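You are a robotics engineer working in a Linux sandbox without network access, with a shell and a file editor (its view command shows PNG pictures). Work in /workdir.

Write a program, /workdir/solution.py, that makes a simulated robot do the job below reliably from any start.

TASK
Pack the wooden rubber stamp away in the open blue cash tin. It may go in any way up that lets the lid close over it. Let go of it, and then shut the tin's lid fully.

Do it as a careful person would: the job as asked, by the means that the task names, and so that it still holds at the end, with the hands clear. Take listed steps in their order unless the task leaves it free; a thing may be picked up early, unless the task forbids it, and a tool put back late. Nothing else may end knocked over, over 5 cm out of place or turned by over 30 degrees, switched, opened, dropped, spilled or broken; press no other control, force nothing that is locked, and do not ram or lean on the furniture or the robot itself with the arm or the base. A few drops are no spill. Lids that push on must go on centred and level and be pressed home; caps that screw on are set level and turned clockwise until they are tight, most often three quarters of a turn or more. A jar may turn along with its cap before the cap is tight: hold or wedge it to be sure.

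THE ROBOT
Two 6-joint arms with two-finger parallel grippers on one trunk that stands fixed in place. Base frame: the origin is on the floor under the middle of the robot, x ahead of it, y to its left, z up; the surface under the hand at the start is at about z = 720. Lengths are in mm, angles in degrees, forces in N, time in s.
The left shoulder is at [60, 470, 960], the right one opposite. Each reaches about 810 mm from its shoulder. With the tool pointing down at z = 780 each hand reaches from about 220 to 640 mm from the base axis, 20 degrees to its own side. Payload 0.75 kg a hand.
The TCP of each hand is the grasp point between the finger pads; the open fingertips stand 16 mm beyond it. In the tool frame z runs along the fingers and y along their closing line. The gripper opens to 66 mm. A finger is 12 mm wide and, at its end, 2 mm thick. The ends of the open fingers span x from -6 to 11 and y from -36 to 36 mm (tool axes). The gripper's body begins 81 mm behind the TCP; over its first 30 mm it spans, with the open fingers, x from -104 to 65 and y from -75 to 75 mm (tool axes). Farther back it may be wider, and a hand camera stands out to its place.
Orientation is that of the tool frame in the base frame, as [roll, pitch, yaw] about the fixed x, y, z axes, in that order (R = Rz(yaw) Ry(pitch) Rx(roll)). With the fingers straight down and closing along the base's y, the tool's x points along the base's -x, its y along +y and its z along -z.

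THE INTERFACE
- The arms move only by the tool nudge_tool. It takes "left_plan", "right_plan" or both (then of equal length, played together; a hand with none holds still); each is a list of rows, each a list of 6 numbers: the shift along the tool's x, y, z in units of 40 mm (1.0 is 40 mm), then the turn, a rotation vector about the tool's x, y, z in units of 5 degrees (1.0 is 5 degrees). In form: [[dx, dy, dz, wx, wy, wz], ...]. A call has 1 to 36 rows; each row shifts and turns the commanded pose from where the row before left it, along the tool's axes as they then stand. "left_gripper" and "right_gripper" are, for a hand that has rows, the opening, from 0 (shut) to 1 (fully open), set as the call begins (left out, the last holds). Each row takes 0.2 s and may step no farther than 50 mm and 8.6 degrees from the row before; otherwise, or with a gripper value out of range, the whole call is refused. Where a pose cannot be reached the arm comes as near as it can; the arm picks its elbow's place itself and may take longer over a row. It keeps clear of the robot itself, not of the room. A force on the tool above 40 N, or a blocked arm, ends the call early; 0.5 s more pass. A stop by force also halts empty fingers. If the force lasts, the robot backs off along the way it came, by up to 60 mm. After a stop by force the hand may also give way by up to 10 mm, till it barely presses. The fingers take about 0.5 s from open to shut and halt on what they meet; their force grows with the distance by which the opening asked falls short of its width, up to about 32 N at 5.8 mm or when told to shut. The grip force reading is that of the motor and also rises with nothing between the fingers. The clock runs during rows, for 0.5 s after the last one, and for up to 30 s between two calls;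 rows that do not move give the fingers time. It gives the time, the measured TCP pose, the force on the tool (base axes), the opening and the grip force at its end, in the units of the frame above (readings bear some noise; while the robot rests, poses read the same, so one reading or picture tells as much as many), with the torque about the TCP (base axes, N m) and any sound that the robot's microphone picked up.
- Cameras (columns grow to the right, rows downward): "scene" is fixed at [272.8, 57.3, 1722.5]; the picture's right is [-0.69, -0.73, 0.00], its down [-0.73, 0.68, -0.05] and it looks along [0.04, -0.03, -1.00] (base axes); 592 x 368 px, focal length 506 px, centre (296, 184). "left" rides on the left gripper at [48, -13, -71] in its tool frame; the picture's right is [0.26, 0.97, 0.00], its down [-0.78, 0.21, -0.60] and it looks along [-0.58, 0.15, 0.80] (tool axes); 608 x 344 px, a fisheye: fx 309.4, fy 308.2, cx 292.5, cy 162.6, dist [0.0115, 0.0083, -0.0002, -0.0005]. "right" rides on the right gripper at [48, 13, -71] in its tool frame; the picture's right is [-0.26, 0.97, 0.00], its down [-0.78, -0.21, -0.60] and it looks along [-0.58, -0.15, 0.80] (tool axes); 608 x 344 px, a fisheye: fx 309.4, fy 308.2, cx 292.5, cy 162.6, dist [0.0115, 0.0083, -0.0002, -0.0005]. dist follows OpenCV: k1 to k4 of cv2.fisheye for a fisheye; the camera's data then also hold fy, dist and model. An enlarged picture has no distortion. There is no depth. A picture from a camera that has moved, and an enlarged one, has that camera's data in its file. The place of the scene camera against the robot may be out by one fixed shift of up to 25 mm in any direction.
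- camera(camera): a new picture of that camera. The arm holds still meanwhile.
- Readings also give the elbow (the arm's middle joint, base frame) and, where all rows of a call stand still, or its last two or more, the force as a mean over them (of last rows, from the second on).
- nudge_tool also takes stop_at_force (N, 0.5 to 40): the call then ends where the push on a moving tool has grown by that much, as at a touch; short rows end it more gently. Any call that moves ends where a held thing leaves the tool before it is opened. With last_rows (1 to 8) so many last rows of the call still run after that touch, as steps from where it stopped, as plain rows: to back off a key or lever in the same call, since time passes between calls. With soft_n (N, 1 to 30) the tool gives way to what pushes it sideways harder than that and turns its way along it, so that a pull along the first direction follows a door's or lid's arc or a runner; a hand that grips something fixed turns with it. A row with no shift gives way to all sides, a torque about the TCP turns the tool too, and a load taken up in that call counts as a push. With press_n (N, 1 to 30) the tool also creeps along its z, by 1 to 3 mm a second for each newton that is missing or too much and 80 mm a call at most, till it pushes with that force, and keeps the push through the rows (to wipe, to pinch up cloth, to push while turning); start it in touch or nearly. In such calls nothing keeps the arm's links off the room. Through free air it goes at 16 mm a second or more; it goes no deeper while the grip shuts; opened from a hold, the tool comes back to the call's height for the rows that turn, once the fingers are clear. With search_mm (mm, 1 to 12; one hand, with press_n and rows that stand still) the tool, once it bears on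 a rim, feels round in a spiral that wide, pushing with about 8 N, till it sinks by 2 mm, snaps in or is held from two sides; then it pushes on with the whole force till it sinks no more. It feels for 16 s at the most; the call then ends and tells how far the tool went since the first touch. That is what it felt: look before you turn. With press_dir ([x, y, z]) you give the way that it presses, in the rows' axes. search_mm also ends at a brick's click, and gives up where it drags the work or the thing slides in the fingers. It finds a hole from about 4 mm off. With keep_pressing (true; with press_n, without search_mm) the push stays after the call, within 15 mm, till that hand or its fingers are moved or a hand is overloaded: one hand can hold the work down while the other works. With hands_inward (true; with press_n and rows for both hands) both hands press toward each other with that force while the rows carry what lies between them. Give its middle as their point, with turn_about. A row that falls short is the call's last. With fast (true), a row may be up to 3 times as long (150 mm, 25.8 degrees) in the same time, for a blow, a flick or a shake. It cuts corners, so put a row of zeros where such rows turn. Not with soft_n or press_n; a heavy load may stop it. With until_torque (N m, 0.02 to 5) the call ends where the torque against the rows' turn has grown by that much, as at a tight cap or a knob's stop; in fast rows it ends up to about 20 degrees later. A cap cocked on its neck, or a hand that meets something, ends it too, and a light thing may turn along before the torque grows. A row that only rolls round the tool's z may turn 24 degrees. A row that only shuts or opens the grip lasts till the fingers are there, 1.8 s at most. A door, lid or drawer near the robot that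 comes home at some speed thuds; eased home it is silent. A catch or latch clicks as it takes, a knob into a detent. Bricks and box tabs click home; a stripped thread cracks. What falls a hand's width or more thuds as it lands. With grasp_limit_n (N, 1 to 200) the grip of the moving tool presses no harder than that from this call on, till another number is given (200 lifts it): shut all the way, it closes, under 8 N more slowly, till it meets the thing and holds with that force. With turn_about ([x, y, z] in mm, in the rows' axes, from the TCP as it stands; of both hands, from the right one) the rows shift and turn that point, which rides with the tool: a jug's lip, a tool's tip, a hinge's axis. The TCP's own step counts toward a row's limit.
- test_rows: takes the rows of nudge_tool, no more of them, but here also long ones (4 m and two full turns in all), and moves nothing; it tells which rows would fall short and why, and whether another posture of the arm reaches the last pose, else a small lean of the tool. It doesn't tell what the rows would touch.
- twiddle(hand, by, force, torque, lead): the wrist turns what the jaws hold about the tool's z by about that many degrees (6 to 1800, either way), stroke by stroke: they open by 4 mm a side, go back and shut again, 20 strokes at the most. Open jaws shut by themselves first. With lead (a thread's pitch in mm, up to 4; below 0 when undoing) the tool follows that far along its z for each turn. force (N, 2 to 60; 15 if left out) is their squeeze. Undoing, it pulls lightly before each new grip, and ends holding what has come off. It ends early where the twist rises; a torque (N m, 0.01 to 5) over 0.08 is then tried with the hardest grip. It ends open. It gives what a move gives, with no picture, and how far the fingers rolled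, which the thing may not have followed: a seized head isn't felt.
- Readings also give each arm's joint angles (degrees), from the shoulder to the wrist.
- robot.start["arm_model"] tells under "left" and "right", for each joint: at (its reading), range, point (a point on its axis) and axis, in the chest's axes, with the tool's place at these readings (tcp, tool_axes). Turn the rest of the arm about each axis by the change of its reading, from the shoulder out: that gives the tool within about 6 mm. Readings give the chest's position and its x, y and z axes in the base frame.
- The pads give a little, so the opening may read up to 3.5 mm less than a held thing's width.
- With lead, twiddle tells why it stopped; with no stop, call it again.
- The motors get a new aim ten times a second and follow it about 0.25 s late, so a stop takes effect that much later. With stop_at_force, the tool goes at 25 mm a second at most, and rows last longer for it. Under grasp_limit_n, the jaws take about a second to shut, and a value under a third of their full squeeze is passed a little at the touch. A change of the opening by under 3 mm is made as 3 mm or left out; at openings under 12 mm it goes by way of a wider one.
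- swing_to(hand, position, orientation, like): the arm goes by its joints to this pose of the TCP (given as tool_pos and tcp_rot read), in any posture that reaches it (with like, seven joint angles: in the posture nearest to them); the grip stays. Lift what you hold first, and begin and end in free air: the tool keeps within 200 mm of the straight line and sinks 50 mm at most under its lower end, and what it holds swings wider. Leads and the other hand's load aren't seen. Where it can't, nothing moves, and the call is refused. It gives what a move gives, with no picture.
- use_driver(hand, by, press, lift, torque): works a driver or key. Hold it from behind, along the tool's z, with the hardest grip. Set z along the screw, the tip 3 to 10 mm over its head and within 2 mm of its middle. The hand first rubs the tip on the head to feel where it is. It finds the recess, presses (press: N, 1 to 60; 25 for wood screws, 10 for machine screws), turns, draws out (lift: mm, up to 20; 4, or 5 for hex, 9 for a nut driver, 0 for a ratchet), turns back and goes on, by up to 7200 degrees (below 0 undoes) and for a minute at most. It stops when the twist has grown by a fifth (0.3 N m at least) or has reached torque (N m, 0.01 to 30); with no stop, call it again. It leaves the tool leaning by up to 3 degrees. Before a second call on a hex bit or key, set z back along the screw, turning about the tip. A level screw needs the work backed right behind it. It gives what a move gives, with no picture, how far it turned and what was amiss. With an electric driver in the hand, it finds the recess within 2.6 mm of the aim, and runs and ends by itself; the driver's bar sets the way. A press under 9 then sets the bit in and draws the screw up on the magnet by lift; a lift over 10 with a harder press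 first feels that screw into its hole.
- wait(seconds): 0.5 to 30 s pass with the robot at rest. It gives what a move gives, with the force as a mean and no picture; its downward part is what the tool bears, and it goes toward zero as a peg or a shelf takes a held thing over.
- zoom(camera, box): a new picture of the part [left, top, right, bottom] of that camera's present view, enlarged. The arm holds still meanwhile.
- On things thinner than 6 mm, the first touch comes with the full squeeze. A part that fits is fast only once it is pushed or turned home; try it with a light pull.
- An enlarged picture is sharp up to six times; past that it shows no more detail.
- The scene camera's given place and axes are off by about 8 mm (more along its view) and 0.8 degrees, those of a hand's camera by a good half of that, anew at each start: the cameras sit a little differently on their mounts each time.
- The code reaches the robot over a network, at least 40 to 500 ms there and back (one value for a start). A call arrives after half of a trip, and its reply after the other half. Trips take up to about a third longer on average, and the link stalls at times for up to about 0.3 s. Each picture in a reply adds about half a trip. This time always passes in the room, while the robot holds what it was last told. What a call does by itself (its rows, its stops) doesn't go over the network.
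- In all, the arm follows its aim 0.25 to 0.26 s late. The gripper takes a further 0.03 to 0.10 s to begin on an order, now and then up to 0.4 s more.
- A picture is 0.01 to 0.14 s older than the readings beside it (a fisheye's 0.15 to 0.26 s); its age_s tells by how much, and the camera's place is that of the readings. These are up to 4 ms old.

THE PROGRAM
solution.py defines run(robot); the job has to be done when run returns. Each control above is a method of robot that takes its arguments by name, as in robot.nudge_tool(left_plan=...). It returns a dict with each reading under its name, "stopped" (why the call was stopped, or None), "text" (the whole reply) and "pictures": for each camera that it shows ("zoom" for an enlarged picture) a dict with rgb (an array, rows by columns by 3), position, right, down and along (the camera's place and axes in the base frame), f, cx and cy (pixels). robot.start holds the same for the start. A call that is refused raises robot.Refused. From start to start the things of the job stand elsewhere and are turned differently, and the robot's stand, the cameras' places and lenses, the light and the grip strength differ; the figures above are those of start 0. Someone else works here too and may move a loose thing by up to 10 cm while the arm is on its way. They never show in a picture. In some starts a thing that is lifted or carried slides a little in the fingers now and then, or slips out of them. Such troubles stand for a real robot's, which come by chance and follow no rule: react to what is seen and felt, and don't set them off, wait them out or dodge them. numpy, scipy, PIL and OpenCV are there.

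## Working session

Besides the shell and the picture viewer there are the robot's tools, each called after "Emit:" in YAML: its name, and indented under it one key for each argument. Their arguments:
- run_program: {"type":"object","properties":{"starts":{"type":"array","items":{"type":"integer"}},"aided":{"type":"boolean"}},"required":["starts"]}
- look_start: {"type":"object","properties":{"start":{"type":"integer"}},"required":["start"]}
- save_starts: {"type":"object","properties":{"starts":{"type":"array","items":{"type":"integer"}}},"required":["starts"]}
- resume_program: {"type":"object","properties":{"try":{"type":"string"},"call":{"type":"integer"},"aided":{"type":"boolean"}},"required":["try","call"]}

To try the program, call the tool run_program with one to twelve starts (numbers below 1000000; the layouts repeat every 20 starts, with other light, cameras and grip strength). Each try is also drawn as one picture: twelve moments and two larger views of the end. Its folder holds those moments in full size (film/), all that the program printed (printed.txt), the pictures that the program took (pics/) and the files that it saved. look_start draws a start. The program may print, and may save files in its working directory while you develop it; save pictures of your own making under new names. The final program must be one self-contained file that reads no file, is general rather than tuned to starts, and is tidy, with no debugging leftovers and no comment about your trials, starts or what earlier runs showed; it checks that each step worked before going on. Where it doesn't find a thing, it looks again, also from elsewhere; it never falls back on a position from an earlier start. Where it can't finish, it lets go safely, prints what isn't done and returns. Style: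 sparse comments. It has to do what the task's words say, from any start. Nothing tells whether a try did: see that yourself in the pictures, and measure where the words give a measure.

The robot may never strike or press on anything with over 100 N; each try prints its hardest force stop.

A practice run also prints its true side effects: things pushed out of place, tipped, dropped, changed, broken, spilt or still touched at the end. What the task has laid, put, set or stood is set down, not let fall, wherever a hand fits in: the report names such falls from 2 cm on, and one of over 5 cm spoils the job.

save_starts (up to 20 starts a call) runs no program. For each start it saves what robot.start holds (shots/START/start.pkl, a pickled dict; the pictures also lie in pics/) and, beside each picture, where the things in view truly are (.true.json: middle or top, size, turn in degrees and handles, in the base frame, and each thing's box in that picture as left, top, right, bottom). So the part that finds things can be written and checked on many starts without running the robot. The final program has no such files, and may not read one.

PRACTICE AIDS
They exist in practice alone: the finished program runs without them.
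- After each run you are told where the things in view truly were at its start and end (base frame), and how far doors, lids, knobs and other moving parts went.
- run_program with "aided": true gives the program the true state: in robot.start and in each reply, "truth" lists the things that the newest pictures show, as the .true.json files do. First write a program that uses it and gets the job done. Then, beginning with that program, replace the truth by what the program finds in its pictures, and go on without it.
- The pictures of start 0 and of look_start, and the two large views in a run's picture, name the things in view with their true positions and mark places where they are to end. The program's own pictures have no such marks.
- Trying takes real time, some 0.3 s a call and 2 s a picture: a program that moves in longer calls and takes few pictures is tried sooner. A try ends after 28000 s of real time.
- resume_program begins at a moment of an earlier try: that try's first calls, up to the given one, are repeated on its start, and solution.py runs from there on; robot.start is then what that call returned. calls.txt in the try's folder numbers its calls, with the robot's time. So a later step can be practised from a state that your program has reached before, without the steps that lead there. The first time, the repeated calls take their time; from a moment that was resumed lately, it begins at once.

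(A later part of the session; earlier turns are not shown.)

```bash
        arm.held = Stamp(arm.held.p - arm.held.knob[1] * EY, arm.held.R)
        arm.move(lifted, R)

    def check_grip(self, arm, view):
        """See how the stamp sits in the fingers now."""
        if arm.opening() < 8:
            raise Setback("the stamp slipped out")
        p, R = self.belief.tool_in(view)
        spread = np.kron(np.eye(2), R) * [3, 1.5, 3, 4, 15, 4]
        stamp = self.refit_stamp(view, arm.held.carried_by(p, R), spread, 12)
        if stamp:
            arm.held = stamp.seen_from(p, R)

    def set_down(self, arm, plan):
        self.check_grip(arm, self.hand_view(arm))
        for _ in range(5):
            space, planned = self.space(arm.side), arm.held
            release = plan(space, planned, arm.posture())
            if release is None:
                raise Setback("there is no way to set the stamp down as it is held")
            log("RELEASE", round(release[0], 1), release[1][-1])  # DEV
            arm.travel(space, release[1][0])
            view = self.hand_view(arm)
            self.check_grip(arm, view)
            if self.check_tin(view) and length(arm.held.extremes() - planned.extremes()).max() < 10:
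                break
        else:
            raise Setback("the tin or the stamp keeps shifting")
        p, R, _ = forward(arm.side, release[1][-1])
        p = p + (planned.carried_by(p, R).lowest() - arm.held.carried_by(p, R).lowest()) * UP
        arm.move(p + 55 * UP, R, within=4)
        arm.move(p + 15 * UP, R, within=2.5)
        arm.move(p, R, within=2, step=4.0)
        log_state(self)  # DEV
        self.let_go(arm, 80 * UP)

    def let_go(self, arm, away):
        p, R = arm.pose()
        if arm.held:
            self.stamp, arm.held = arm.held.carried_by(p, R), None
        arm.grip(RELEASE_OPENING)
        arm.move(p + away, R)

    # The lid

    def close_lid(self):
        spaces = [self.space(side, False, False) for side in self.arms]
        paths = (plan_lid(spaces, self.belief.tin(), gap) for gap in (12, 50, 100, 160))
        path = next(filter(None, paths), None)
        if path is None:
            raise Setback("neither hand can reach the lid")
        log("LID", path.side, path.rim, path.first, path.last, path.lower)  # DEV
        arm = self.arms[path.side]
        self.park(self.arms[-arm.side])
        if arm.opening() < FULL_OPENING - 3:
            arm.grip(FULL_OPENING)
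        start = self.belief.tin().angle
        places, axes, angles = path.poses(self.belief.tin(), start)
        arm.travel(self.space(arm.side), joints_for(arm.side, places[0], axes[0], path.bend))
        if not self.check_tin(self.hand_view(arm)):
            raise Setback("the tin has been moved")
        places, axes, _ = path.poses(self.belief.tin(), start)
        arm.move(places[0], axes[0], within=3)
        arm.move(places[1], axes[1], within=3)
        arm.glide(places[2:-3], axes[2:-3], 8.0)
        self.belief.assume_lid(angles[-4], 6)
        self.see_tin(self.hand_view(arm))
        log_state(self)  # DEV
        places, axes, _ = path.poses(self.belief.tin(), start)
        arm.move(places[-3], axes[-3], within=2, step=6.0)
        arm.move(places[-2], axes[-2], within=2, step=4.0)
        log_state(self)  # DEV
        arm.move(places[-1], axes[-1], step=3.0)
        self.belief.assume_lid(0, 4)
        self.see_tin(self.hand_view(arm))
        log_state(self)  # DEV
        self.shut = self.belief.tin().angle < 1.2

    def work(self):
        for _ in range(3):
            self.survey()
            if self.shut:
                return
            if self.packed:
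                self.close_lid()
            else:
                self.move_stamp()
        self.survey()


def run(robot):
    log_begin(robot)  # DEV
    Job(robot).work()
E
python3 - <<'E'
s=open('src/b_shapes.py').read()
s=s.replace('''def forward(side, q):''','''def read_pose(reply, name):
    R = Rotation.from_euler("xyz", reply[name + "_tcp_rot"], degrees=True).as_matrix()
    return np.array(reply[name + "_tool_pos"], float), R


def forward(side, q):''').replace('SHOULDER = np','NAMES = {1: "right", -1: "left"}\nSHOULDER = np')
open('src/b_shapes.py','w').write(s)
E
cat > dev/devtools.py <<'E'


import pickle, time
np.set_printoptions(precision=1, suppress=True, linewidth=200)
_DEV = dict(n=0, out=None, truth={}, t=0)


def log(*a):
    if _DEV["out"]:
        print(*a, file=_DEV["out"])


def log_begin(robot):
    _DEV["out"] = open("out.txt", "w", buffering=1)
    _DEV["truth"] = {t["name"]: t for t in robot.start.get("truth", [])[::-1]}


def show(v, parts, tag):
    if not _DEV["out"]:
        return
    im = v.rgb[..., ::-1].copy()
    im[v.hidden] = im[v.hidden] * 0.7 + np.array([0, 0, 70])
    if len(parts):
        a, b, s, n = outline(v, parts, 4)
        P = v.project(np.vstack(parts))
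        for p in P[a] * (1 - s) + P[b] * s:
            cv2.circle(im, tuple(int(round(t)) for t in p), 1, (0, 255, 0), -1)
    _DEV["n"] += 1
    cv2.imwrite(f"d{_DEV['n']:02d}_{tag}.jpg", im)
    log(f"     -> d{_DEV['n']:02d}")


def log_move(arm):
    r = arm.reply
    extra = {k: v for k, v in r.items() if not k.startswith(("left", "right", "chest")) and k not in ("t", "text", "truth", "pictures", "stopped")}
    p, R = read_pose(r, arm.name)
    log("  mv", arm.name, r["t"], arm.pose()[0], "lag", p - arm.command[0], round(float(length(turn_vector(R @ arm.command[1].T))), 1), "F", r[arm.name + "_ft_force"], "q", arm.joints().round(), "op", arm.opening(), r["stopped"] or "", ("EXTRA", extra) if extra else "")


def log_state(job):
    tin = job.belief.tin()
    st = job.stamp
    for a in job.arms.values():
        if a.held:
            st = a.held.carried_by(*a.pose())
    log("STATE tin", tin.p[:2], round(tin.yaw, 1), round(tin.angle, 1), "stamp", st and (st.middle, st.R[:, 2].round(2).tolist(), round(float(np.degrees(np.arctan2(st.R[1, 0], st.R[0, 0]))))), "packed", job.packed, "cpu", round(time.process_time()))
    if "truth" in job.robot.start:
        T = {t["name"]: t for t in job.robot.camera(camera="scene")["truth"][::-1]}
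        s, c, l = (T.get(k, {}) for k in ("rubber stamp", "cash tin", "cash tin lid"))
        log("TRUTH tin", c.get("top"), c.get("yaw"), l.get("now"), "stamp", s.get("centre"), s.get("yaw"), s.get("tilt"), s.get("foot_top_z"))
    log("  cal", job.belief.mean[:30])
E
cat > dev/build.py <<'E'
import sys,glob
s=''.join(open(f).read() for f in sorted(glob.glob('/workdir/src/*.py')))
if 'final' in sys.argv: s=''.join(l for l in s.splitlines(True) if not l.rstrip().endswith('# DEV'))
else: s+=open('/workdir/dev/devtools.py').read()
for f in sys.argv[1:]:
    if f.endswith('.py'): s+=open(f).read()
open('/workdir/solution.py','w').write(s);compile(s,'s','exec');print(len(s.splitlines()),'lines')
E
sed -i "s#^from mont import mont#exec(open('/workdir/dev/devtools.py').read())\nfrom mont import mont#" dev/env.py
cat > dev/t_scene.py <<'E'
exec(open('/workdir/dev/env.py').read())
for s in range(20):
    d=pickle.load(open(f'shots/{s}/start.pkl','rb'));T=truth(s)
    class Rb: start=d
    job=Job(Rb());v=job.overview
    for a in job.arms.values(): c,r=a.balls();v.hide_balls(c,r+25)
    t=time.time();g=search_tin(v);t=time.time()-t
    sp=[(v.on_plane(centroid(b),750)-T['rubber stamp']['centre'])[:2].round().tolist() for b in sorted(wooden_blobs(v),key=lambda b:-v.log[...,0][b].mean())]
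    print(s,g and (g.p[:2]-T['cash tin']['centre'][:2],round((g.yaw-T['cash tin']['yaw']+180)%360-180,1).item(),round(g.angle)),round(t,1),sp[:3])
E
python3 dev/build.py; python3 dev/t_scene.py
```

```text
1443 lines
0 (array([-12.7,   0.3]), 0.3, 104) 0.2 []
1 (array([-25.6,  13.1]), -1.9, 105) 0.2 [[291.0, 776.0], [110.0, 690.0]]
2 (array([  4.4, -15.7]), 0.4, 105) 0.3 [[3.0, -22.0]]
3 (array([-23.7, -26.1]), 0.4, 105) 0.2 [[-23.0, -26.0], [-36.0, -420.0]]
4 (array([  4., -10.]), 0.2, 105) 0.2 [[14.0, -15.0], [188.0, 719.0]]
5 (array([ -1.4, -18.4]), -0.7, 104) 0.2 [[-2.0, -18.0], [206.0, 785.0], [47.0, 723.0]]
6 (array([-15.4,  -3.9]), 0.7, 106) 0.2 [[-16.0, -5.0]]
7 (array([-4.2,  7.8]), 1.0, 106) 0.2 [[698.0, -323.0], [-588.0, 833.0], [-667.0, 767.0]]
8 (array([-18.6,  20.9]), -0.2, 106) 0.2 []
9 (array([-5.6,  9.9]), -0.2, 106) 0.2 [[-10.0, 13.0], [73.0, 715.0], [622.0, 390.0]]
10 (array([-0.5, -6.2]), -0.5, 105) 0.2 [[-0.0, -6.0], [325.0, 845.0], [167.0, 742.0]]
11 (array([-11.4,  -2.1]), 0.2, 105) 0.2 [[-13.0, -2.0], [219.0, 749.0]]
12 (array([-14.4,  -6.6]), -0.4, 105) 0.3 [[-17.0, -4.0], [-271.0, -475.0]]
13 (array([ 7.8, 14.2]), -0.2, 104) 0.2 [[5.0, 14.0]]
14 (array([ 8.9, 17.6]), 0.4, 105) 0.3 [[14.0, 23.0], [-578.0, 793.0], [-437.0, -612.0]]
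15 (array([-19.8,   7.1]), 0.3, 104) 0.2 [[-16.0, 8.0]]
16 (array([-2. ,  1.6]), 0.5, 103) 0.2 [[-2.0, -0.0], [-354.0, 946.0]]
17 (array([-13.4, -12.5]), -0.3, 106) 0.2 [[-14.0, -13.0]]
18 (array([-14.4,  -8.9]), 0.5, 104) 0.2 [[-13.0, -6.0]]
19 (array([29.4,  0.6]), 0.2, 104) 0.2 [[31.0, -1.0], [78.0, 731.0], [-364.0, 816.0]]
```

```bash
cd /workdir && wc -l src/*.py dev/*.py && cat src/a_base.py src/b_shapes.py
```

```text
   43 src/a_base.py
  187 src/b_shapes.py
  249 src/c_vision.py
  104 src/d_belief.py
  350 src/e_plan.py
  459 src/f_job.py
    7 dev/build.py
   51 dev/devtools.py
   17 dev/env.py
   25 dev/err.py
   31 dev/err2.py
   19 dev/feas.py
   24 dev/fing.py
   20 dev/grid.py
   52 dev/lib0.py
   14 dev/mont.py
   46 dev/shape.py
    9 dev/t_scene.py
   15 dev/truth.py
 1722 total
"""Lay the rubber stamp in the cash tin and shut the lid. Units: mm and degrees."""
import itertools

import cv2
import numpy as np
from scipy import ndimage
from scipy.spatial.transform import Rotation

TABLE = 720.0
EX, EY, UP = np.eye(3)
DOWNWARD = np.diag([-1.0, 1.0, -1.0])


def turn(axis, degrees=1.0):
    """Rotation matrices about an axis; with no angle given, the axis is a rotation vector."""
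    v = np.asarray(axis, float) * np.asarray(degrees, float)[..., None]
    return Rotation.from_rotvec(v.reshape(-1, 3), degrees=True).as_matrix().reshape(v.shape + (3,))


def turn_vector(R):
    return Rotation.from_matrix(R).as_rotvec(degrees=True)


def length(v):
    return np.linalg.norm(v, axis=-1)


def unit(v):
    return v / np.maximum(length(v), 1e-9)[..., None]


def apply(R, v):
    return np.einsum("...ij,...j->...i", R, v)


def inverse(R):
    return np.swapaxes(R, -1, -2)


def combinations(*values):
    return np.array(list(itertools.product(*values)), float)


class Box:
    def __init__(self, p, R, x, y, z):
        low, high = np.transpose([x, y, z]).astype(float)
        self.centre, self.R, self.half = p + R @ (low + high) / 2, R, (high - low) / 2

    def corners(self):
        return self.centre + (combinations(*[(-1, 1)] * 3) * self.half) @ self.R.T

    def distance(self, points):
        d = np.abs((points - self.centre) @ self.R) - self.half
        return length(np.maximum(d, 0)) + np.minimum(d.max(-1), 0)


class Tin:
    """Origin under its middle, x along the hinge, y toward the front."""

    HALF_X, HALF_Y, RIM, FLOOR, LID_DEPTH, WIDE_OPEN = 125, 84, 53, 4, 28.5, 105.0
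    HINGE = np.array([0, -86.0, 54.0])

    def __init__(self, xy, yaw, angle):
        self.p, self.yaw, self.angle = np.array([xy[0], xy[1], TABLE]), yaw, angle
        self.R = turn(UP, yaw)

    def changed(self, x):
        return Tin(self.p[:2] + x[:2], self.yaw + x[2], self.angle + x[3])

    def lid_frame(self, angle):
        return self.p + self.R @ self.HINGE, self.R @ turn(EX, angle)

    def body(self):
        x, y = self.HALF_X, self.HALF_Y
        return Box(self.p, self.R, (-x, x), (-y, y), (0, self.RIM))

    def walls(self):
        x, y = self.HALF_X, self.HALF_Y
        spans = [((-x, x), (y - 3, y)), ((-x, x), (-y, 3 - y)),
                 ((x - 3, x), (-y, y)), ((-x, 3 - x), (-y, y))]
        return [Box(self.p, self.R, *span, (0, self.RIM)) for span in spans]

    def lid(self):
        """The shell, its front lip and its handle."""
        frame, x, front = self.lid_frame(self.angle), self.HALF_X, 2 * self.HALF_Y + 2
        return [Box(*frame, (-x, x), (2, front), (0, self.LID_DEPTH)),
                Box(*frame, (-37, 37), (front - 2, front + 7), (3, 9)),
                Box(*frame, (-53, 53), (82, 90), (self.LID_DEPTH, 46))]

    def holds(self, stamp):
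        """Whether the stamp is within the walls and low enough for the lid."""
        local = np.abs((stamp.extremes() - self.p) @ self.R).max(0)
        return bool((local < [self.HALF_X + 3, self.HALF_Y + 3, self.RIM + self.LID_DEPTH - 7]).all())

    def parts(self):
        shell, lip, _ = self.lid()
        hinge = Box(*self.lid_frame(self.angle / 2), (-124, 124), (0, 3), (-4, 3))
        return [box.corners() for box in (self.body(), shell, lip, hinge)]


class Stamp:
    """Origin in the middle of the sole, x along the block, z toward the knob."""

    KNOB = np.array([0, 0, 62.5])
    PROFILE = [(8.5, 17), (7.1, 37.5), (14, 55), (15.6, 61), (15.1, 67), (11.7, 72), (0.5, 78)]

    def __init__(self, p, R):
        self.p, self.R = p, R
        self.knob, self.middle = p + R @ self.KNOB, p + 39 * R[:, 2]

    def upright(self):
        return self.R[2, 2] > 0.8

    def grip_point(self):
        """The knob's middle, or a little above it when it lies on the ground."""
        return self.knob if self.upright() else self.knob + 3 * UP

    def approach_opening(self):
        return FULL_OPENING if self.upright() else 52.0

    def seen_from(self, p, R):
        return Stamp(R.T @ (self.p - p), R.T @ self.R)

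    def carried_by(self, p, R):
        return Stamp(p + R @ self.p, R @ self.R)

    def changed(self, x):
        """Shifted, and turned about the knob."""
        R = turn(x[3:6]) @ self.R
        return Stamp(self.knob + x[:3] - R @ self.KNOB, R)

    def box(self):
        return Box(self.p, self.R, (-31, 31), (-16, 16), (0, 78))

    def balls(self):
        centres = np.array([self.KNOB, (-18, 0, 10), (18, 0, 10)])
        return np.column_stack([self.p + centres @ self.R.T, (16, 21, 21)])

    def extremes(self):
        ring = 15.6 * turn(UP, np.arange(0, 360, 30))[:, :, 0] + self.KNOB
        block, sole = combinations((-31, 31), (-16, 16), (4, 17)), combinations((-28, 28), (-13, 13), [0])
        return self.p + np.vstack([block, sole, ring, 78 * UP]) @ self.R.T

    def lowest(self):
        return self.extremes()[:, 2].min()

    def parts(self):
        around = turn(UP, np.arange(0, 360, 15))[:, :, 0]
        rings = [r * around + z * UP for r, z in self.PROFILE]
        block = [combinations(*[(-1, 1)] * 3) * ([29.8, 14.8, 5.4] + 1.2 * e) + 10.8 * UP
                 for e in np.eye(3)]
        return [self.p + np.vstack(part) @ self.R.T for part in (block, rings[:2], rings[1:])]


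NAMES = {1: "right", -1: "left"}
SHOULDER = np.array([60.0, -470.0, 960.0])
UPPER_ARM, FOREARM, HAND = np.array([60.0, 0, 300.0]), 300.0, 200.0
JOINT_LOW = np.array([-60, -80, 24, -170, -95, -170.0])
JOINT_HIGH = np.array([110, 67, 165, 170, 108, 170.0])
FULL_OPENING = 66.0
# Spans in x and in y (from the gripping face) at some z, in tool axes.
FINGER_SECTIONS = [((-1.2, 8.4), (0.4, 2), 16), ((-11.5, 14.7), (3, 14), -14),
                   ((-25, 28), (2, 26), -45), ((-20, 23), (2, 27), -66)]


def read_pose(reply, name):
    R = Rotation.from_euler("xyz", reply[name + "_tcp_rot"], degrees=True).as_matrix()
    return np.array(reply[name + "_tool_pos"], float), R


def forward(side, q):
    """TCP, tool axes and elbow for joint angles; side is 1 for the right arm, -1 for the left."""
    q = np.moveaxis(np.asarray(q, float), -1, 0)
    R = turn(UP, side * q[0]) @ turn(EY, q[1])
    elbow = SHOULDER * [1, side, 1] + R @ UPPER_ARM
    R = R @ turn(EY, q[2])
    wrist = elbow + FOREARM * R[..., 2]
    R = R @ turn(UP, side * q[3]) @ turn(EY, q[4]) @ turn(UP, side * q[5])
    return wrist + HAND * R[..., 2], R, elbow


def joints_for(side, p, R, bend):
    """Joint angles for a pose, the wrist bent to the side given; NaN when out of reach."""
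    w = p - HAND * R[..., 2] - SHOULDER * [1, side, 1]
    d, upper = length(w), length(UPPER_ARM)
    heading = np.degrees(np.arctan2(w[..., 1], w[..., 0]))
    lean = np.degrees(np.arctan2(length(w[..., :2]), w[..., 2]))

    def corner(near, far):
        return np.degrees(np.arccos(np.clip((near ** 2 + d ** 2 - far ** 2) / (2 * near * d), -1, 1)))

    shoulder = lean - corner(upper, FOREARM) - np.degrees(np.arctan2(UPPER_ARM[0], UPPER_ARM[2]))
    pitch = lean + corner(FOREARM, upper)
    M = inverse(turn(UP, heading) @ turn(EY, pitch)) @ R
    wrist = np.degrees([side * np.arctan2(bend * M[..., 1, 2], bend * M[..., 0, 2]),
                        bend * np.arccos(np.clip(M[..., 2, 2], -1, 1)),
                        side * np.arctan2(bend * M[..., 2, 1], -bend * M[..., 2, 0])])
    q = np.stack([side * heading, shoulder, pitch - shoulder, *wrist], -1)
    return np.where((d < upper + FOREARM)[..., None], q, np.nan)


def joint_room(q):
    return np.nan_to_num(np.minimum(q - JOINT_LOW, JOINT_HIGH - q).min(-1), nan=-99.0)


def finger_balls(opening):
    """Balls (x, y, z, radius) that fill the fingers, in tool axes."""
    sections = [(4, 1, 13, 3), (5, 4, 4, 5), (7, 7, -8, 7), (9, 11, -22, 10), (14, 14, -42, 13),
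                (9, 15, -62, 13)]
    return np.array([(sx * x + 1, sy * (opening / 2 + y), z, r)
                     for x, y, z, r in sections for sx in (-1, 1) for sy in (-1, 1)])


def body_balls(side):
    rail = [(x, y, -85, 17) for x in (-8, 8) for y in np.linspace(-62, 62, 6)]
    camera = [(53, 14 * side, -80, 14), (32, 7 * side, -86, 9)]
    bracket = [(x, y, z, 19) for x, z in ((-80, -122), (-100, -110)) for y in (-10, 10)]
    wrist = [(-55, 0, -125, 16), (-12, 0, -115, 28), (0, 0, -152, 31), (0, 0, -195, 33)]
    return np.array(rail + camera + bracket + wrist, float)


def place_balls(side, q, balls):
    """Centres and radii of the hand's balls and of some along the forearm."""
    p, R, elbow = forward(side, q)
    wrist = (p - HAND * R[..., 2])[..., None, :]
    forearm = wrist + (elbow[..., None, :] - wrist) * np.linspace(0.15, 1, 7)[:, None]
    hand = p[..., None, :] + balls[:, :3] @ inverse(R)
    return np.concatenate([hand, forearm], -2), np.r_[balls[:, 3], np.full(7, 35.0)]
```

```bash
cd /workdir && cat src/c_vision.py src/d_belief.py
```

```text
class View:
    """An undistorted picture with its camera; side is the hand's, or 0 for the scene camera."""

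    def __init__(self, picture, side=0, joints=None):
        self.side, self.joints = side, joints
        self.rgb = np.asarray(picture["rgb"])
        self.p = np.array(picture["position"], float)
        axes = np.column_stack([picture[k] for k in ("right", "down", "along")])
        self.R = Rotation.from_matrix(axes).as_matrix()
        self.given = self.p, self.R
        self.f = picture["f"]
        self.centre = np.array([picture["cx"], picture["cy"]], float)
        self.shape = self.rgb.shape[:2]
        self.log = np.log(cv2.GaussianBlur(self.rgb.astype(np.float32), (0, 0), 0.8) + 12)
        self.hidden = np.zeros(self.shape, bool)
        red, green, blue = np.moveaxis(self.log, -1, 0)
        grey = (np.abs(red - blue - 0.1) < 0.25) & (green > 4.4) & (green < 5.4)
        if grey.sum() < 500:
            grey[:] = True
        self.table_light = np.median(green[grey])
        self.warmth = red - blue - np.median((red - blue)[grey])
        self.yellow = green - blue - np.median((green - blue)[grey])
        self.blue = np.clip((-self.warmth - 0.08) / 0.3, 0, 1)
        self.wood = np.clip((np.minimum(self.yellow, 0.8 * self.warmth) - 0.03) / 0.2, 0, 1)

    def project(self, points):
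        local = (points - self.p) @ self.R
        return self.centre + self.f * local[..., :2] / np.maximum(local[..., 2:], 5.0)

    def rays(self, pixels):
        flat = (np.asarray(pixels, float) - self.centre) / self.f
        return flat @ self.R[:, :2].T + self.R[:, 2]

    def on_plane(self, pixels, z):
        rays = self.rays(pixels)
        return self.p + rays * (z - self.p[2]) / np.minimum(rays[..., 2:], -1e-3)

    def scale(self):
        """Pixels per mm on the table under the camera."""
        return self.f / (self.p[2] - TABLE - 30)

    def not_table(self):
        light = cv2.GaussianBlur(self.log[..., 1], (0, 0), 1.5) - self.table_light
        tint = np.hypot(*(cv2.GaussianBlur(c, (0, 0), 1.5) for c in (self.warmth, self.yellow)))
        return ndimage.binary_opening((tint > 0.16) | (light > 0.4) | (light < -0.6), iterations=2)

    def draw(self, parts):
        mask = np.zeros(self.shape, np.uint8)
        for part in parts:
            hull = cv2.convexHull(np.round(self.project(part) * 8).astype(np.int32))
            cv2.fillConvexPoly(mask, hull, 1, shift=3)
        return mask > 0

    def hide_balls(self, centres, radii):
        shell = unit(combinations(*[(-1, 0, 1)] * 3))
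        ahead = (centres - self.p) @ self.R[:, 2] > radii
        self.hidden |= self.draw(centres[ahead, None] + radii[ahead, None, None] * shell)

    def hide_before(self, boxes, point):
        """Hide what the boxes cover of a thing at this point."""
        rays = self.rays(np.moveaxis(np.indices(self.shape)[::-1], 0, -1))
        depth = (point - self.p) @ self.R[:, 2]
        covered = np.zeros(self.shape, bool)
        for box in boxes:
            origin, local = (self.p - box.centre) @ box.R, rays @ box.R + 1e-9
            a, b = (-box.half - origin) / local, (box.half - origin) / local
            enter, leave = np.minimum(a, b).max(-1), np.maximum(a, b).min(-1)
            covered |= (enter < leave) & (enter > 0) & (enter < depth)
        self.hidden |= grown(grown(covered, 6 * self.f / depth) & (self.blue > 0.2), 2)


def grown(mask, pixels):
    return cv2.distanceTransform((~mask).astype(np.uint8), cv2.DIST_L2, 3) <= pixels


def sample(image, pixels, outside=0.0):
    pixels = pixels.astype(np.float32)
    return cv2.remap(image.astype(np.float32), pixels[..., 0], pixels[..., 1], cv2.INTER_LINEAR,
                     borderMode=cv2.BORDER_CONSTANT, borderValue=outside)


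def outline(view, parts, spacing):
    """Points on the outline of convex parts, as (corner, corner, share), and their normals."""
    pixels = view.project(np.vstack(parts))
    ahead = (np.vstack(parts) - view.p) @ view.R[:, 2] > 5
    starts = np.cumsum([0] + [len(part) for part in parts])
    hulls = [lo + cv2.convexHull(pixels[lo:hi].astype(np.float32), returnPoints=False)[:, 0]
             for lo, hi in zip(starts, starts[1:])]
    first, second, share, normal, walls = [], [], [], [], []
    for a in hulls:
        b = np.roll(a, -1)
        edges = pixels[b] - pixels[a]
        outward = unit(edges[:, ::-1] * [1, -1])
        ends = np.cumsum(length(edges))
        at = np.arange(spacing / 2, ends[-1], max(spacing, ends[-1] / 1500))
        k = np.searchsorted(ends, at)
        first.append(a[k])
        second.append(b[k])
        share.append(1 - (ends[k] - at) / length(edges)[k])
        normal.append(outward[k])
        walls.append((outward, (outward * pixels[a]).sum(1)))
    first, second, share, normal = map(np.concatenate, (first, second, share, normal))
    share = share[:, None]
    points = pixels[first] * (1 - share) + pixels[second] * share
    keep = ahead[first] & ahead[second] & (points > 0).all(1) & (points < view.shape[::-1]).all(1)
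    for outward, offset in walls:
        keep &= ((points + 0.7 * normal) @ outward.T - offset).max(1) > 0
    return first[keep], second[keep], share[keep], normal[keep]


def find_edges(view, colour, points, normal, reach):
    """How far out along each normal the colour ends, and how sharply."""
    offsets = np.arange(-reach - 5, reach + 6)
    lines = points[:, None] + normal[:, None] * offsets[:, None]
    blocked = ndimage.maximum_filter1d(sample(view.hidden, lines, 1.0), 7, axis=1) > 0
    fall = -3.8 * ndimage.gaussian_filter1d(sample(colour, lines), 1.3, axis=1, order=1)
    fall[blocked] = 0
    k = 5 + np.argmax((fall * np.exp(-0.5 * (offsets / reach) ** 2))[:, 5:-5], axis=1)
    before, peak, after = (fall[np.arange(len(k)), k + d] for d in (-1, 0, 1))
    fine = np.clip(0.5 * (after - before) / np.maximum(2 * peak - before - after, 1e-3), -1, 1)
    return offsets[k] + fine, np.clip((peak - 0.15) / 0.4, 0, 1), ~blocked[:, reach + 5]


def fit_outline(view, colour, model, start, reaches):
    """Fit model(x) to the picture, x being a standard normal guess: (match, x, covariance)."""
    x = np.array(start, float)
    prior = np.eye(len(x))
    for reach in reaches:
        first, second, share, normal = outline(view, model(x), 3.0)
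        if len(first) < 12:
            return 0.0, x, prior

        def points(values):
            corners = view.project(np.vstack(model(values)))
            return corners[first] * (1 - share) + corners[second] * share

        now = points(x)
        gap, sharp, seen = find_edges(view, colour, now, normal, reach)
        J = np.column_stack([((points(x + 0.01 * e) - now) * normal).sum(1) / 0.01 for e in prior])
        step = np.zeros(len(x))
        for scale in (reach, reach / 2, reach / 4, reach / 4):
            weight = 0.2 * sharp / (1 + ((gap - J @ step) / max(scale, 1.2)) ** 2) ** 2
            H = J.T @ (J * weight[:, None]) + prior
            step = np.linalg.solve(H, J.T @ (weight * gap) - x)
        x = x + step
    good = seen & (sharp > 0.25) & (np.abs(gap - J @ step) < 2.5)
    return good.sum() / max(seen.sum(), 30), x, np.linalg.inv(H)


def best_fit(view, colour, model, size, enough, tries):
    """Fit from the expected pose, then from others around it until the match is enough."""
    best = fit_outline(view, colour, model, np.zeros(size), (12, 8, 5, 4))
    rng = np.random.default_rng(0)
    for k in range(tries):
        if best[0] >= enough:
            break
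        start = rng.normal(size=size) * min(k, 1)
        other = fit_outline(view, colour, model, start, (40, 28, 18, 12, 8, 5, 4))
        best = max(best, other, key=lambda fit: fit[0])
    return best


def blobs(mask, least, most):
    """Connected parts of a mask with an area in the range given, largest first."""
    _, labels, stats, _ = cv2.connectedComponentsWithStats(mask.astype(np.uint8))
    areas = stats[:, cv2.CC_STAT_AREA]
    return [ndimage.binary_fill_holes(labels == k) for k in np.argsort(-areas)
            if k and least <= areas[k] <= most]


def centroid(mask):
    m = cv2.moments(mask.astype(np.uint8), True)
    return np.array([m["m10"], m["m01"]]) / max(m["m00"], 1)


def overlap(view, parts, blob):
    drawn, blob = view.draw(parts) & ~view.hidden, blob & ~view.hidden
    return (drawn & blob).sum() / max((drawn | blob).sum(), 1)


def slide_onto(view, parts, blob):
    """The level shift that lays the parts over a blob, and how well they then cover it."""
    middle, goal = np.vstack(parts).mean(0), centroid(blob)
    shift = view.on_plane(goal, middle[2]) - middle
    for _ in range(3):
        drawn = view.draw([part + shift for part in parts]) & ~view.hidden
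        if drawn.any():
            shift += view.on_plane(goal, middle[2]) - view.on_plane(centroid(drawn), middle[2])
    return overlap(view, [part + shift for part in parts], blob), shift


def search_tin(view):
    """The tin, anywhere in the picture and at any turn, or None."""
    area = 4 * Tin.HALF_X * Tin.HALF_Y * view.scale() ** 2
    mask = ndimage.binary_opening((view.blue > 0.4) & ~view.hidden)
    guesses = []
    for blob in blobs(ndimage.binary_closing(mask, iterations=2), 0.2 * area, 6 * area)[:2]:
        for yaw, angle in itertools.product(range(0, 360, 10), (Tin.WIDE_OPEN, 0)):
            cover, shift = slide_onto(view, Tin((0, 0), yaw, angle).parts(), blob)
            guesses.append((cover, Tin(shift, yaw, angle), blob))
    best, found, spread = 0.5, None, np.array([20, 20, 8, 4, 20])
    for _, guess, blob in sorted(guesses, key=lambda g: -g[0])[:8]:
        def model(x):
            return [part + x[4] * spread[4] * UP for part in guess.changed(x * spread).parts()]

        match, x, _ = fit_outline(view, view.blue, model, np.zeros(5), (16, 12, 8, 5, 4, 3))
        score = match * overlap(view, model(x), blob)
        if score > best:
            best, found = score, guess.changed(x * spread)
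    return found


def wooden_blobs(view):
    """Blobs with the colour and roughly the size of the stamp."""
    scale = view.scale()
    hue = view.yellow / np.maximum(view.warmth, 0.01)
    mask = (view.wood > 0.45) & (hue > 0.4) & (hue < 0.8) & ~view.hidden
    mask &= view.log[..., 0] > view.table_light - 0.25
    mask = ndimage.binary_closing(mask, iterations=max(1, round(1.5 * scale)))
    return blobs(mask, 350 * scale ** 2, 6000 * scale ** 2)


def search_stamp(view, blob, tin):
    """The stamp that shows as this blob, standing or lying: (score, stamp)."""
    spot = view.on_plane(centroid(blob), TABLE + 25)
    ground = TABLE + (tin.FLOOR if tin.body().distance(spot) < 0 else 0)
    attitudes = [(np.eye(3), 180), (turn(EX, 90), 360), (turn(EY, 108), 360)]
    best = (0.0, None)
    for attitude, yaws in attitudes:
        guesses = []
        for yaw in range(0, yaws, 15):
            R = turn(UP, yaw) @ attitude
            p = (ground - Stamp(np.zeros(3), R).lowest()) * UP
            cover, shift = slide_onto(view, Stamp(p, R).parts(), blob)
            guesses.append((cover, Stamp(p + shift, R)))
        spread = np.array([8, 8, 3, 1, 1, 10])
        for _, guess in sorted(guesses, key=lambda g: -g[0])[:3]:
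            match, x, _ = fit_outline(view, view.wood, lambda x: guess.changed(x * spread).parts(),
                                      np.zeros(6), (14, 10, 7, 5, 4))
            stamp = guess.changed(x * spread)
            best = max(best, (match * overlap(view, stamp.parts(), blob), stamp), key=lambda b: b[0])
    return best


def finger_parts(opening, sections=FINGER_SECTIONS):
    return [np.vstack([combinations(x, side * (opening / 2 + np.array(y)), [z])
                       for x, y, z in sections]) for side in (-1, 1)]


class Belief:
    """A Kalman filter over the arms' joint offsets, the cameras' mounts and the tin's pose."""

    JOINTS = {1: slice(0, 6), -1: slice(6, 12)}
    CAMERA = {1: slice(12, 18), -1: slice(18, 24), 0: slice(24, 30)}
    TIN = slice(30, 34)

    def __init__(self, mounts):
        self.mounts = mounts
        joints, hand_camera = [0.9, 0.9, 0.9, 2.8, 1.8, 1.8], [5, 4, 5, 0.5, 0.5, 0.5]
        spread = np.r_[joints * 2, hand_camera * 2, 18, 18, 20, 0.8, 0.8, 0.8, np.ones(4)]
        self.mean, self.cov = np.zeros(len(spread)), np.diag(spread ** 2)

    def tin(self, state=None):
        x, y, yaw, angle = (self.mean if state is None else state)[self.TIN]
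        return Tin((x, y), yaw, angle)

    def assume(self, first, values, spreads):
        for k, (value, spread) in enumerate(zip(values, spreads), first):
            self.cov[k, :] = self.cov[:, k] = 0
            self.mean[k], self.cov[k, k] = value, spread ** 2

    def assume_tin(self, tin):
        self.assume(self.TIN.start, [*tin.p[:2], tin.yaw, tin.angle], [60, 60, 10, 4])

    def assume_lid(self, angle, spread):
        self.assume(self.TIN.stop - 1, [angle], [spread])

    def offsets(self, side):
        return self.mean[self.JOINTS[side]]

    def tool(self, side, p, R, joints, state=None):
        """Where the tool truly is at these readings."""
        offsets = (self.mean if state is None else state)[self.JOINTS[side]]
        places, axes, _ = forward(side, [joints, joints + offsets])
        return p + places[1] - places[0], axes[1] @ axes[0].T @ R

    def tool_in(self, view, state=None):
        at, axes = self.mounts[view.side]
        R = view.given[1] @ axes.T
        return self.tool(view.side, view.given[0] - R @ at, R, view.joints, state)

    def camera(self, view, state=None):
        error = (self.mean if state is None else state)[self.CAMERA[view.side]]
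        if not view.side:
            return view.given[0] + error[:3], turn(error[3:]) @ view.given[1]
        (at, axes), (p, R) = self.mounts[view.side], self.tool_in(view, state)
        return p + R @ (at + error[:3]), R @ turn(error[3:]) @ axes

    def aim(self, view):
        view.p, view.R = self.camera(view)

    def update(self, view, colour, pose, parts, needed, jitter):
        """Match a thing, whose pose(state) is (p, R, extra), to a picture and learn from it."""
        self.aim(view)
        p, R, extra = pose(self.mean)

        def apparent(state):
            (eye, axes), (place, turned, other) = self.camera(view, state), pose(state)
            Q = view.R @ axes.T
            return np.r_[view.p + Q @ (place - eye) - p, turn_vector(Q @ turned @ R.T), other - extra]

        G = np.column_stack([apparent(self.mean + 0.01 * e) / 0.01 for e in np.eye(len(self.mean))])
        shake = G[:, self.CAMERA[view.side]] * np.repeat([jitter, jitter / 4], 3)
        S = G @ self.cov @ G.T + shake @ shake.T + 0.02 * np.eye(7)
        root = np.linalg.cholesky(S)

        def model(w):
            x = root @ w
            return [p + x[:3] + part @ (turn(x[3:6]) @ R).T for part in parts(extra + x[6])]

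        match, w, cov = best_fit(view, colour, model, 7, needed + 0.12, 6)
        log("update", view.side, round(match, 2), "chi", round(w @ w, 1), root @ w)  # DEV
        show(view, model(w), "fit")  # DEV
        if match < needed or w @ w > 45:
            return False
        gain = self.cov @ G.T @ np.linalg.inv(root).T
        self.mean = self.mean + gain @ w
        self.cov = self.cov - gain @ (np.eye(7) - cov) @ gain.T
        self.aim(view)
        return True

    def see_tin(self, view):
        def pose(state):
            tin = self.tin(state)
            return tin.p, tin.R, tin.angle

        def parts(angle):
            return [part - TABLE * UP for part in Tin((0, 0), 0, angle).parts()]

        return self.update(view, view.blue, pose, parts, 0.72, 1.2 if view.side else 0.3)

    def see_fingers(self, view, opening):
        """Learn where the hand's camera sits from the fingertips in its picture."""
        self.aim(view)
        p, R = self.tool_in(view)
        roots = [p + part @ R.T for part in finger_parts(opening, FINGER_SECTIONS[1:])]
        view.hidden = grown(view.draw(roots), 25)
        dark = np.clip((5.1 - view.log.max(2)) / 0.7, 0, 1) * (1 - view.blue ** 2)
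        tips = finger_parts(opening, FINGER_SECTIONS[:2])
        return self.update(view, dark, lambda state: (*self.tool_in(view, state), 0.0),
                           lambda _: tips, 0.6, 0.5)
```

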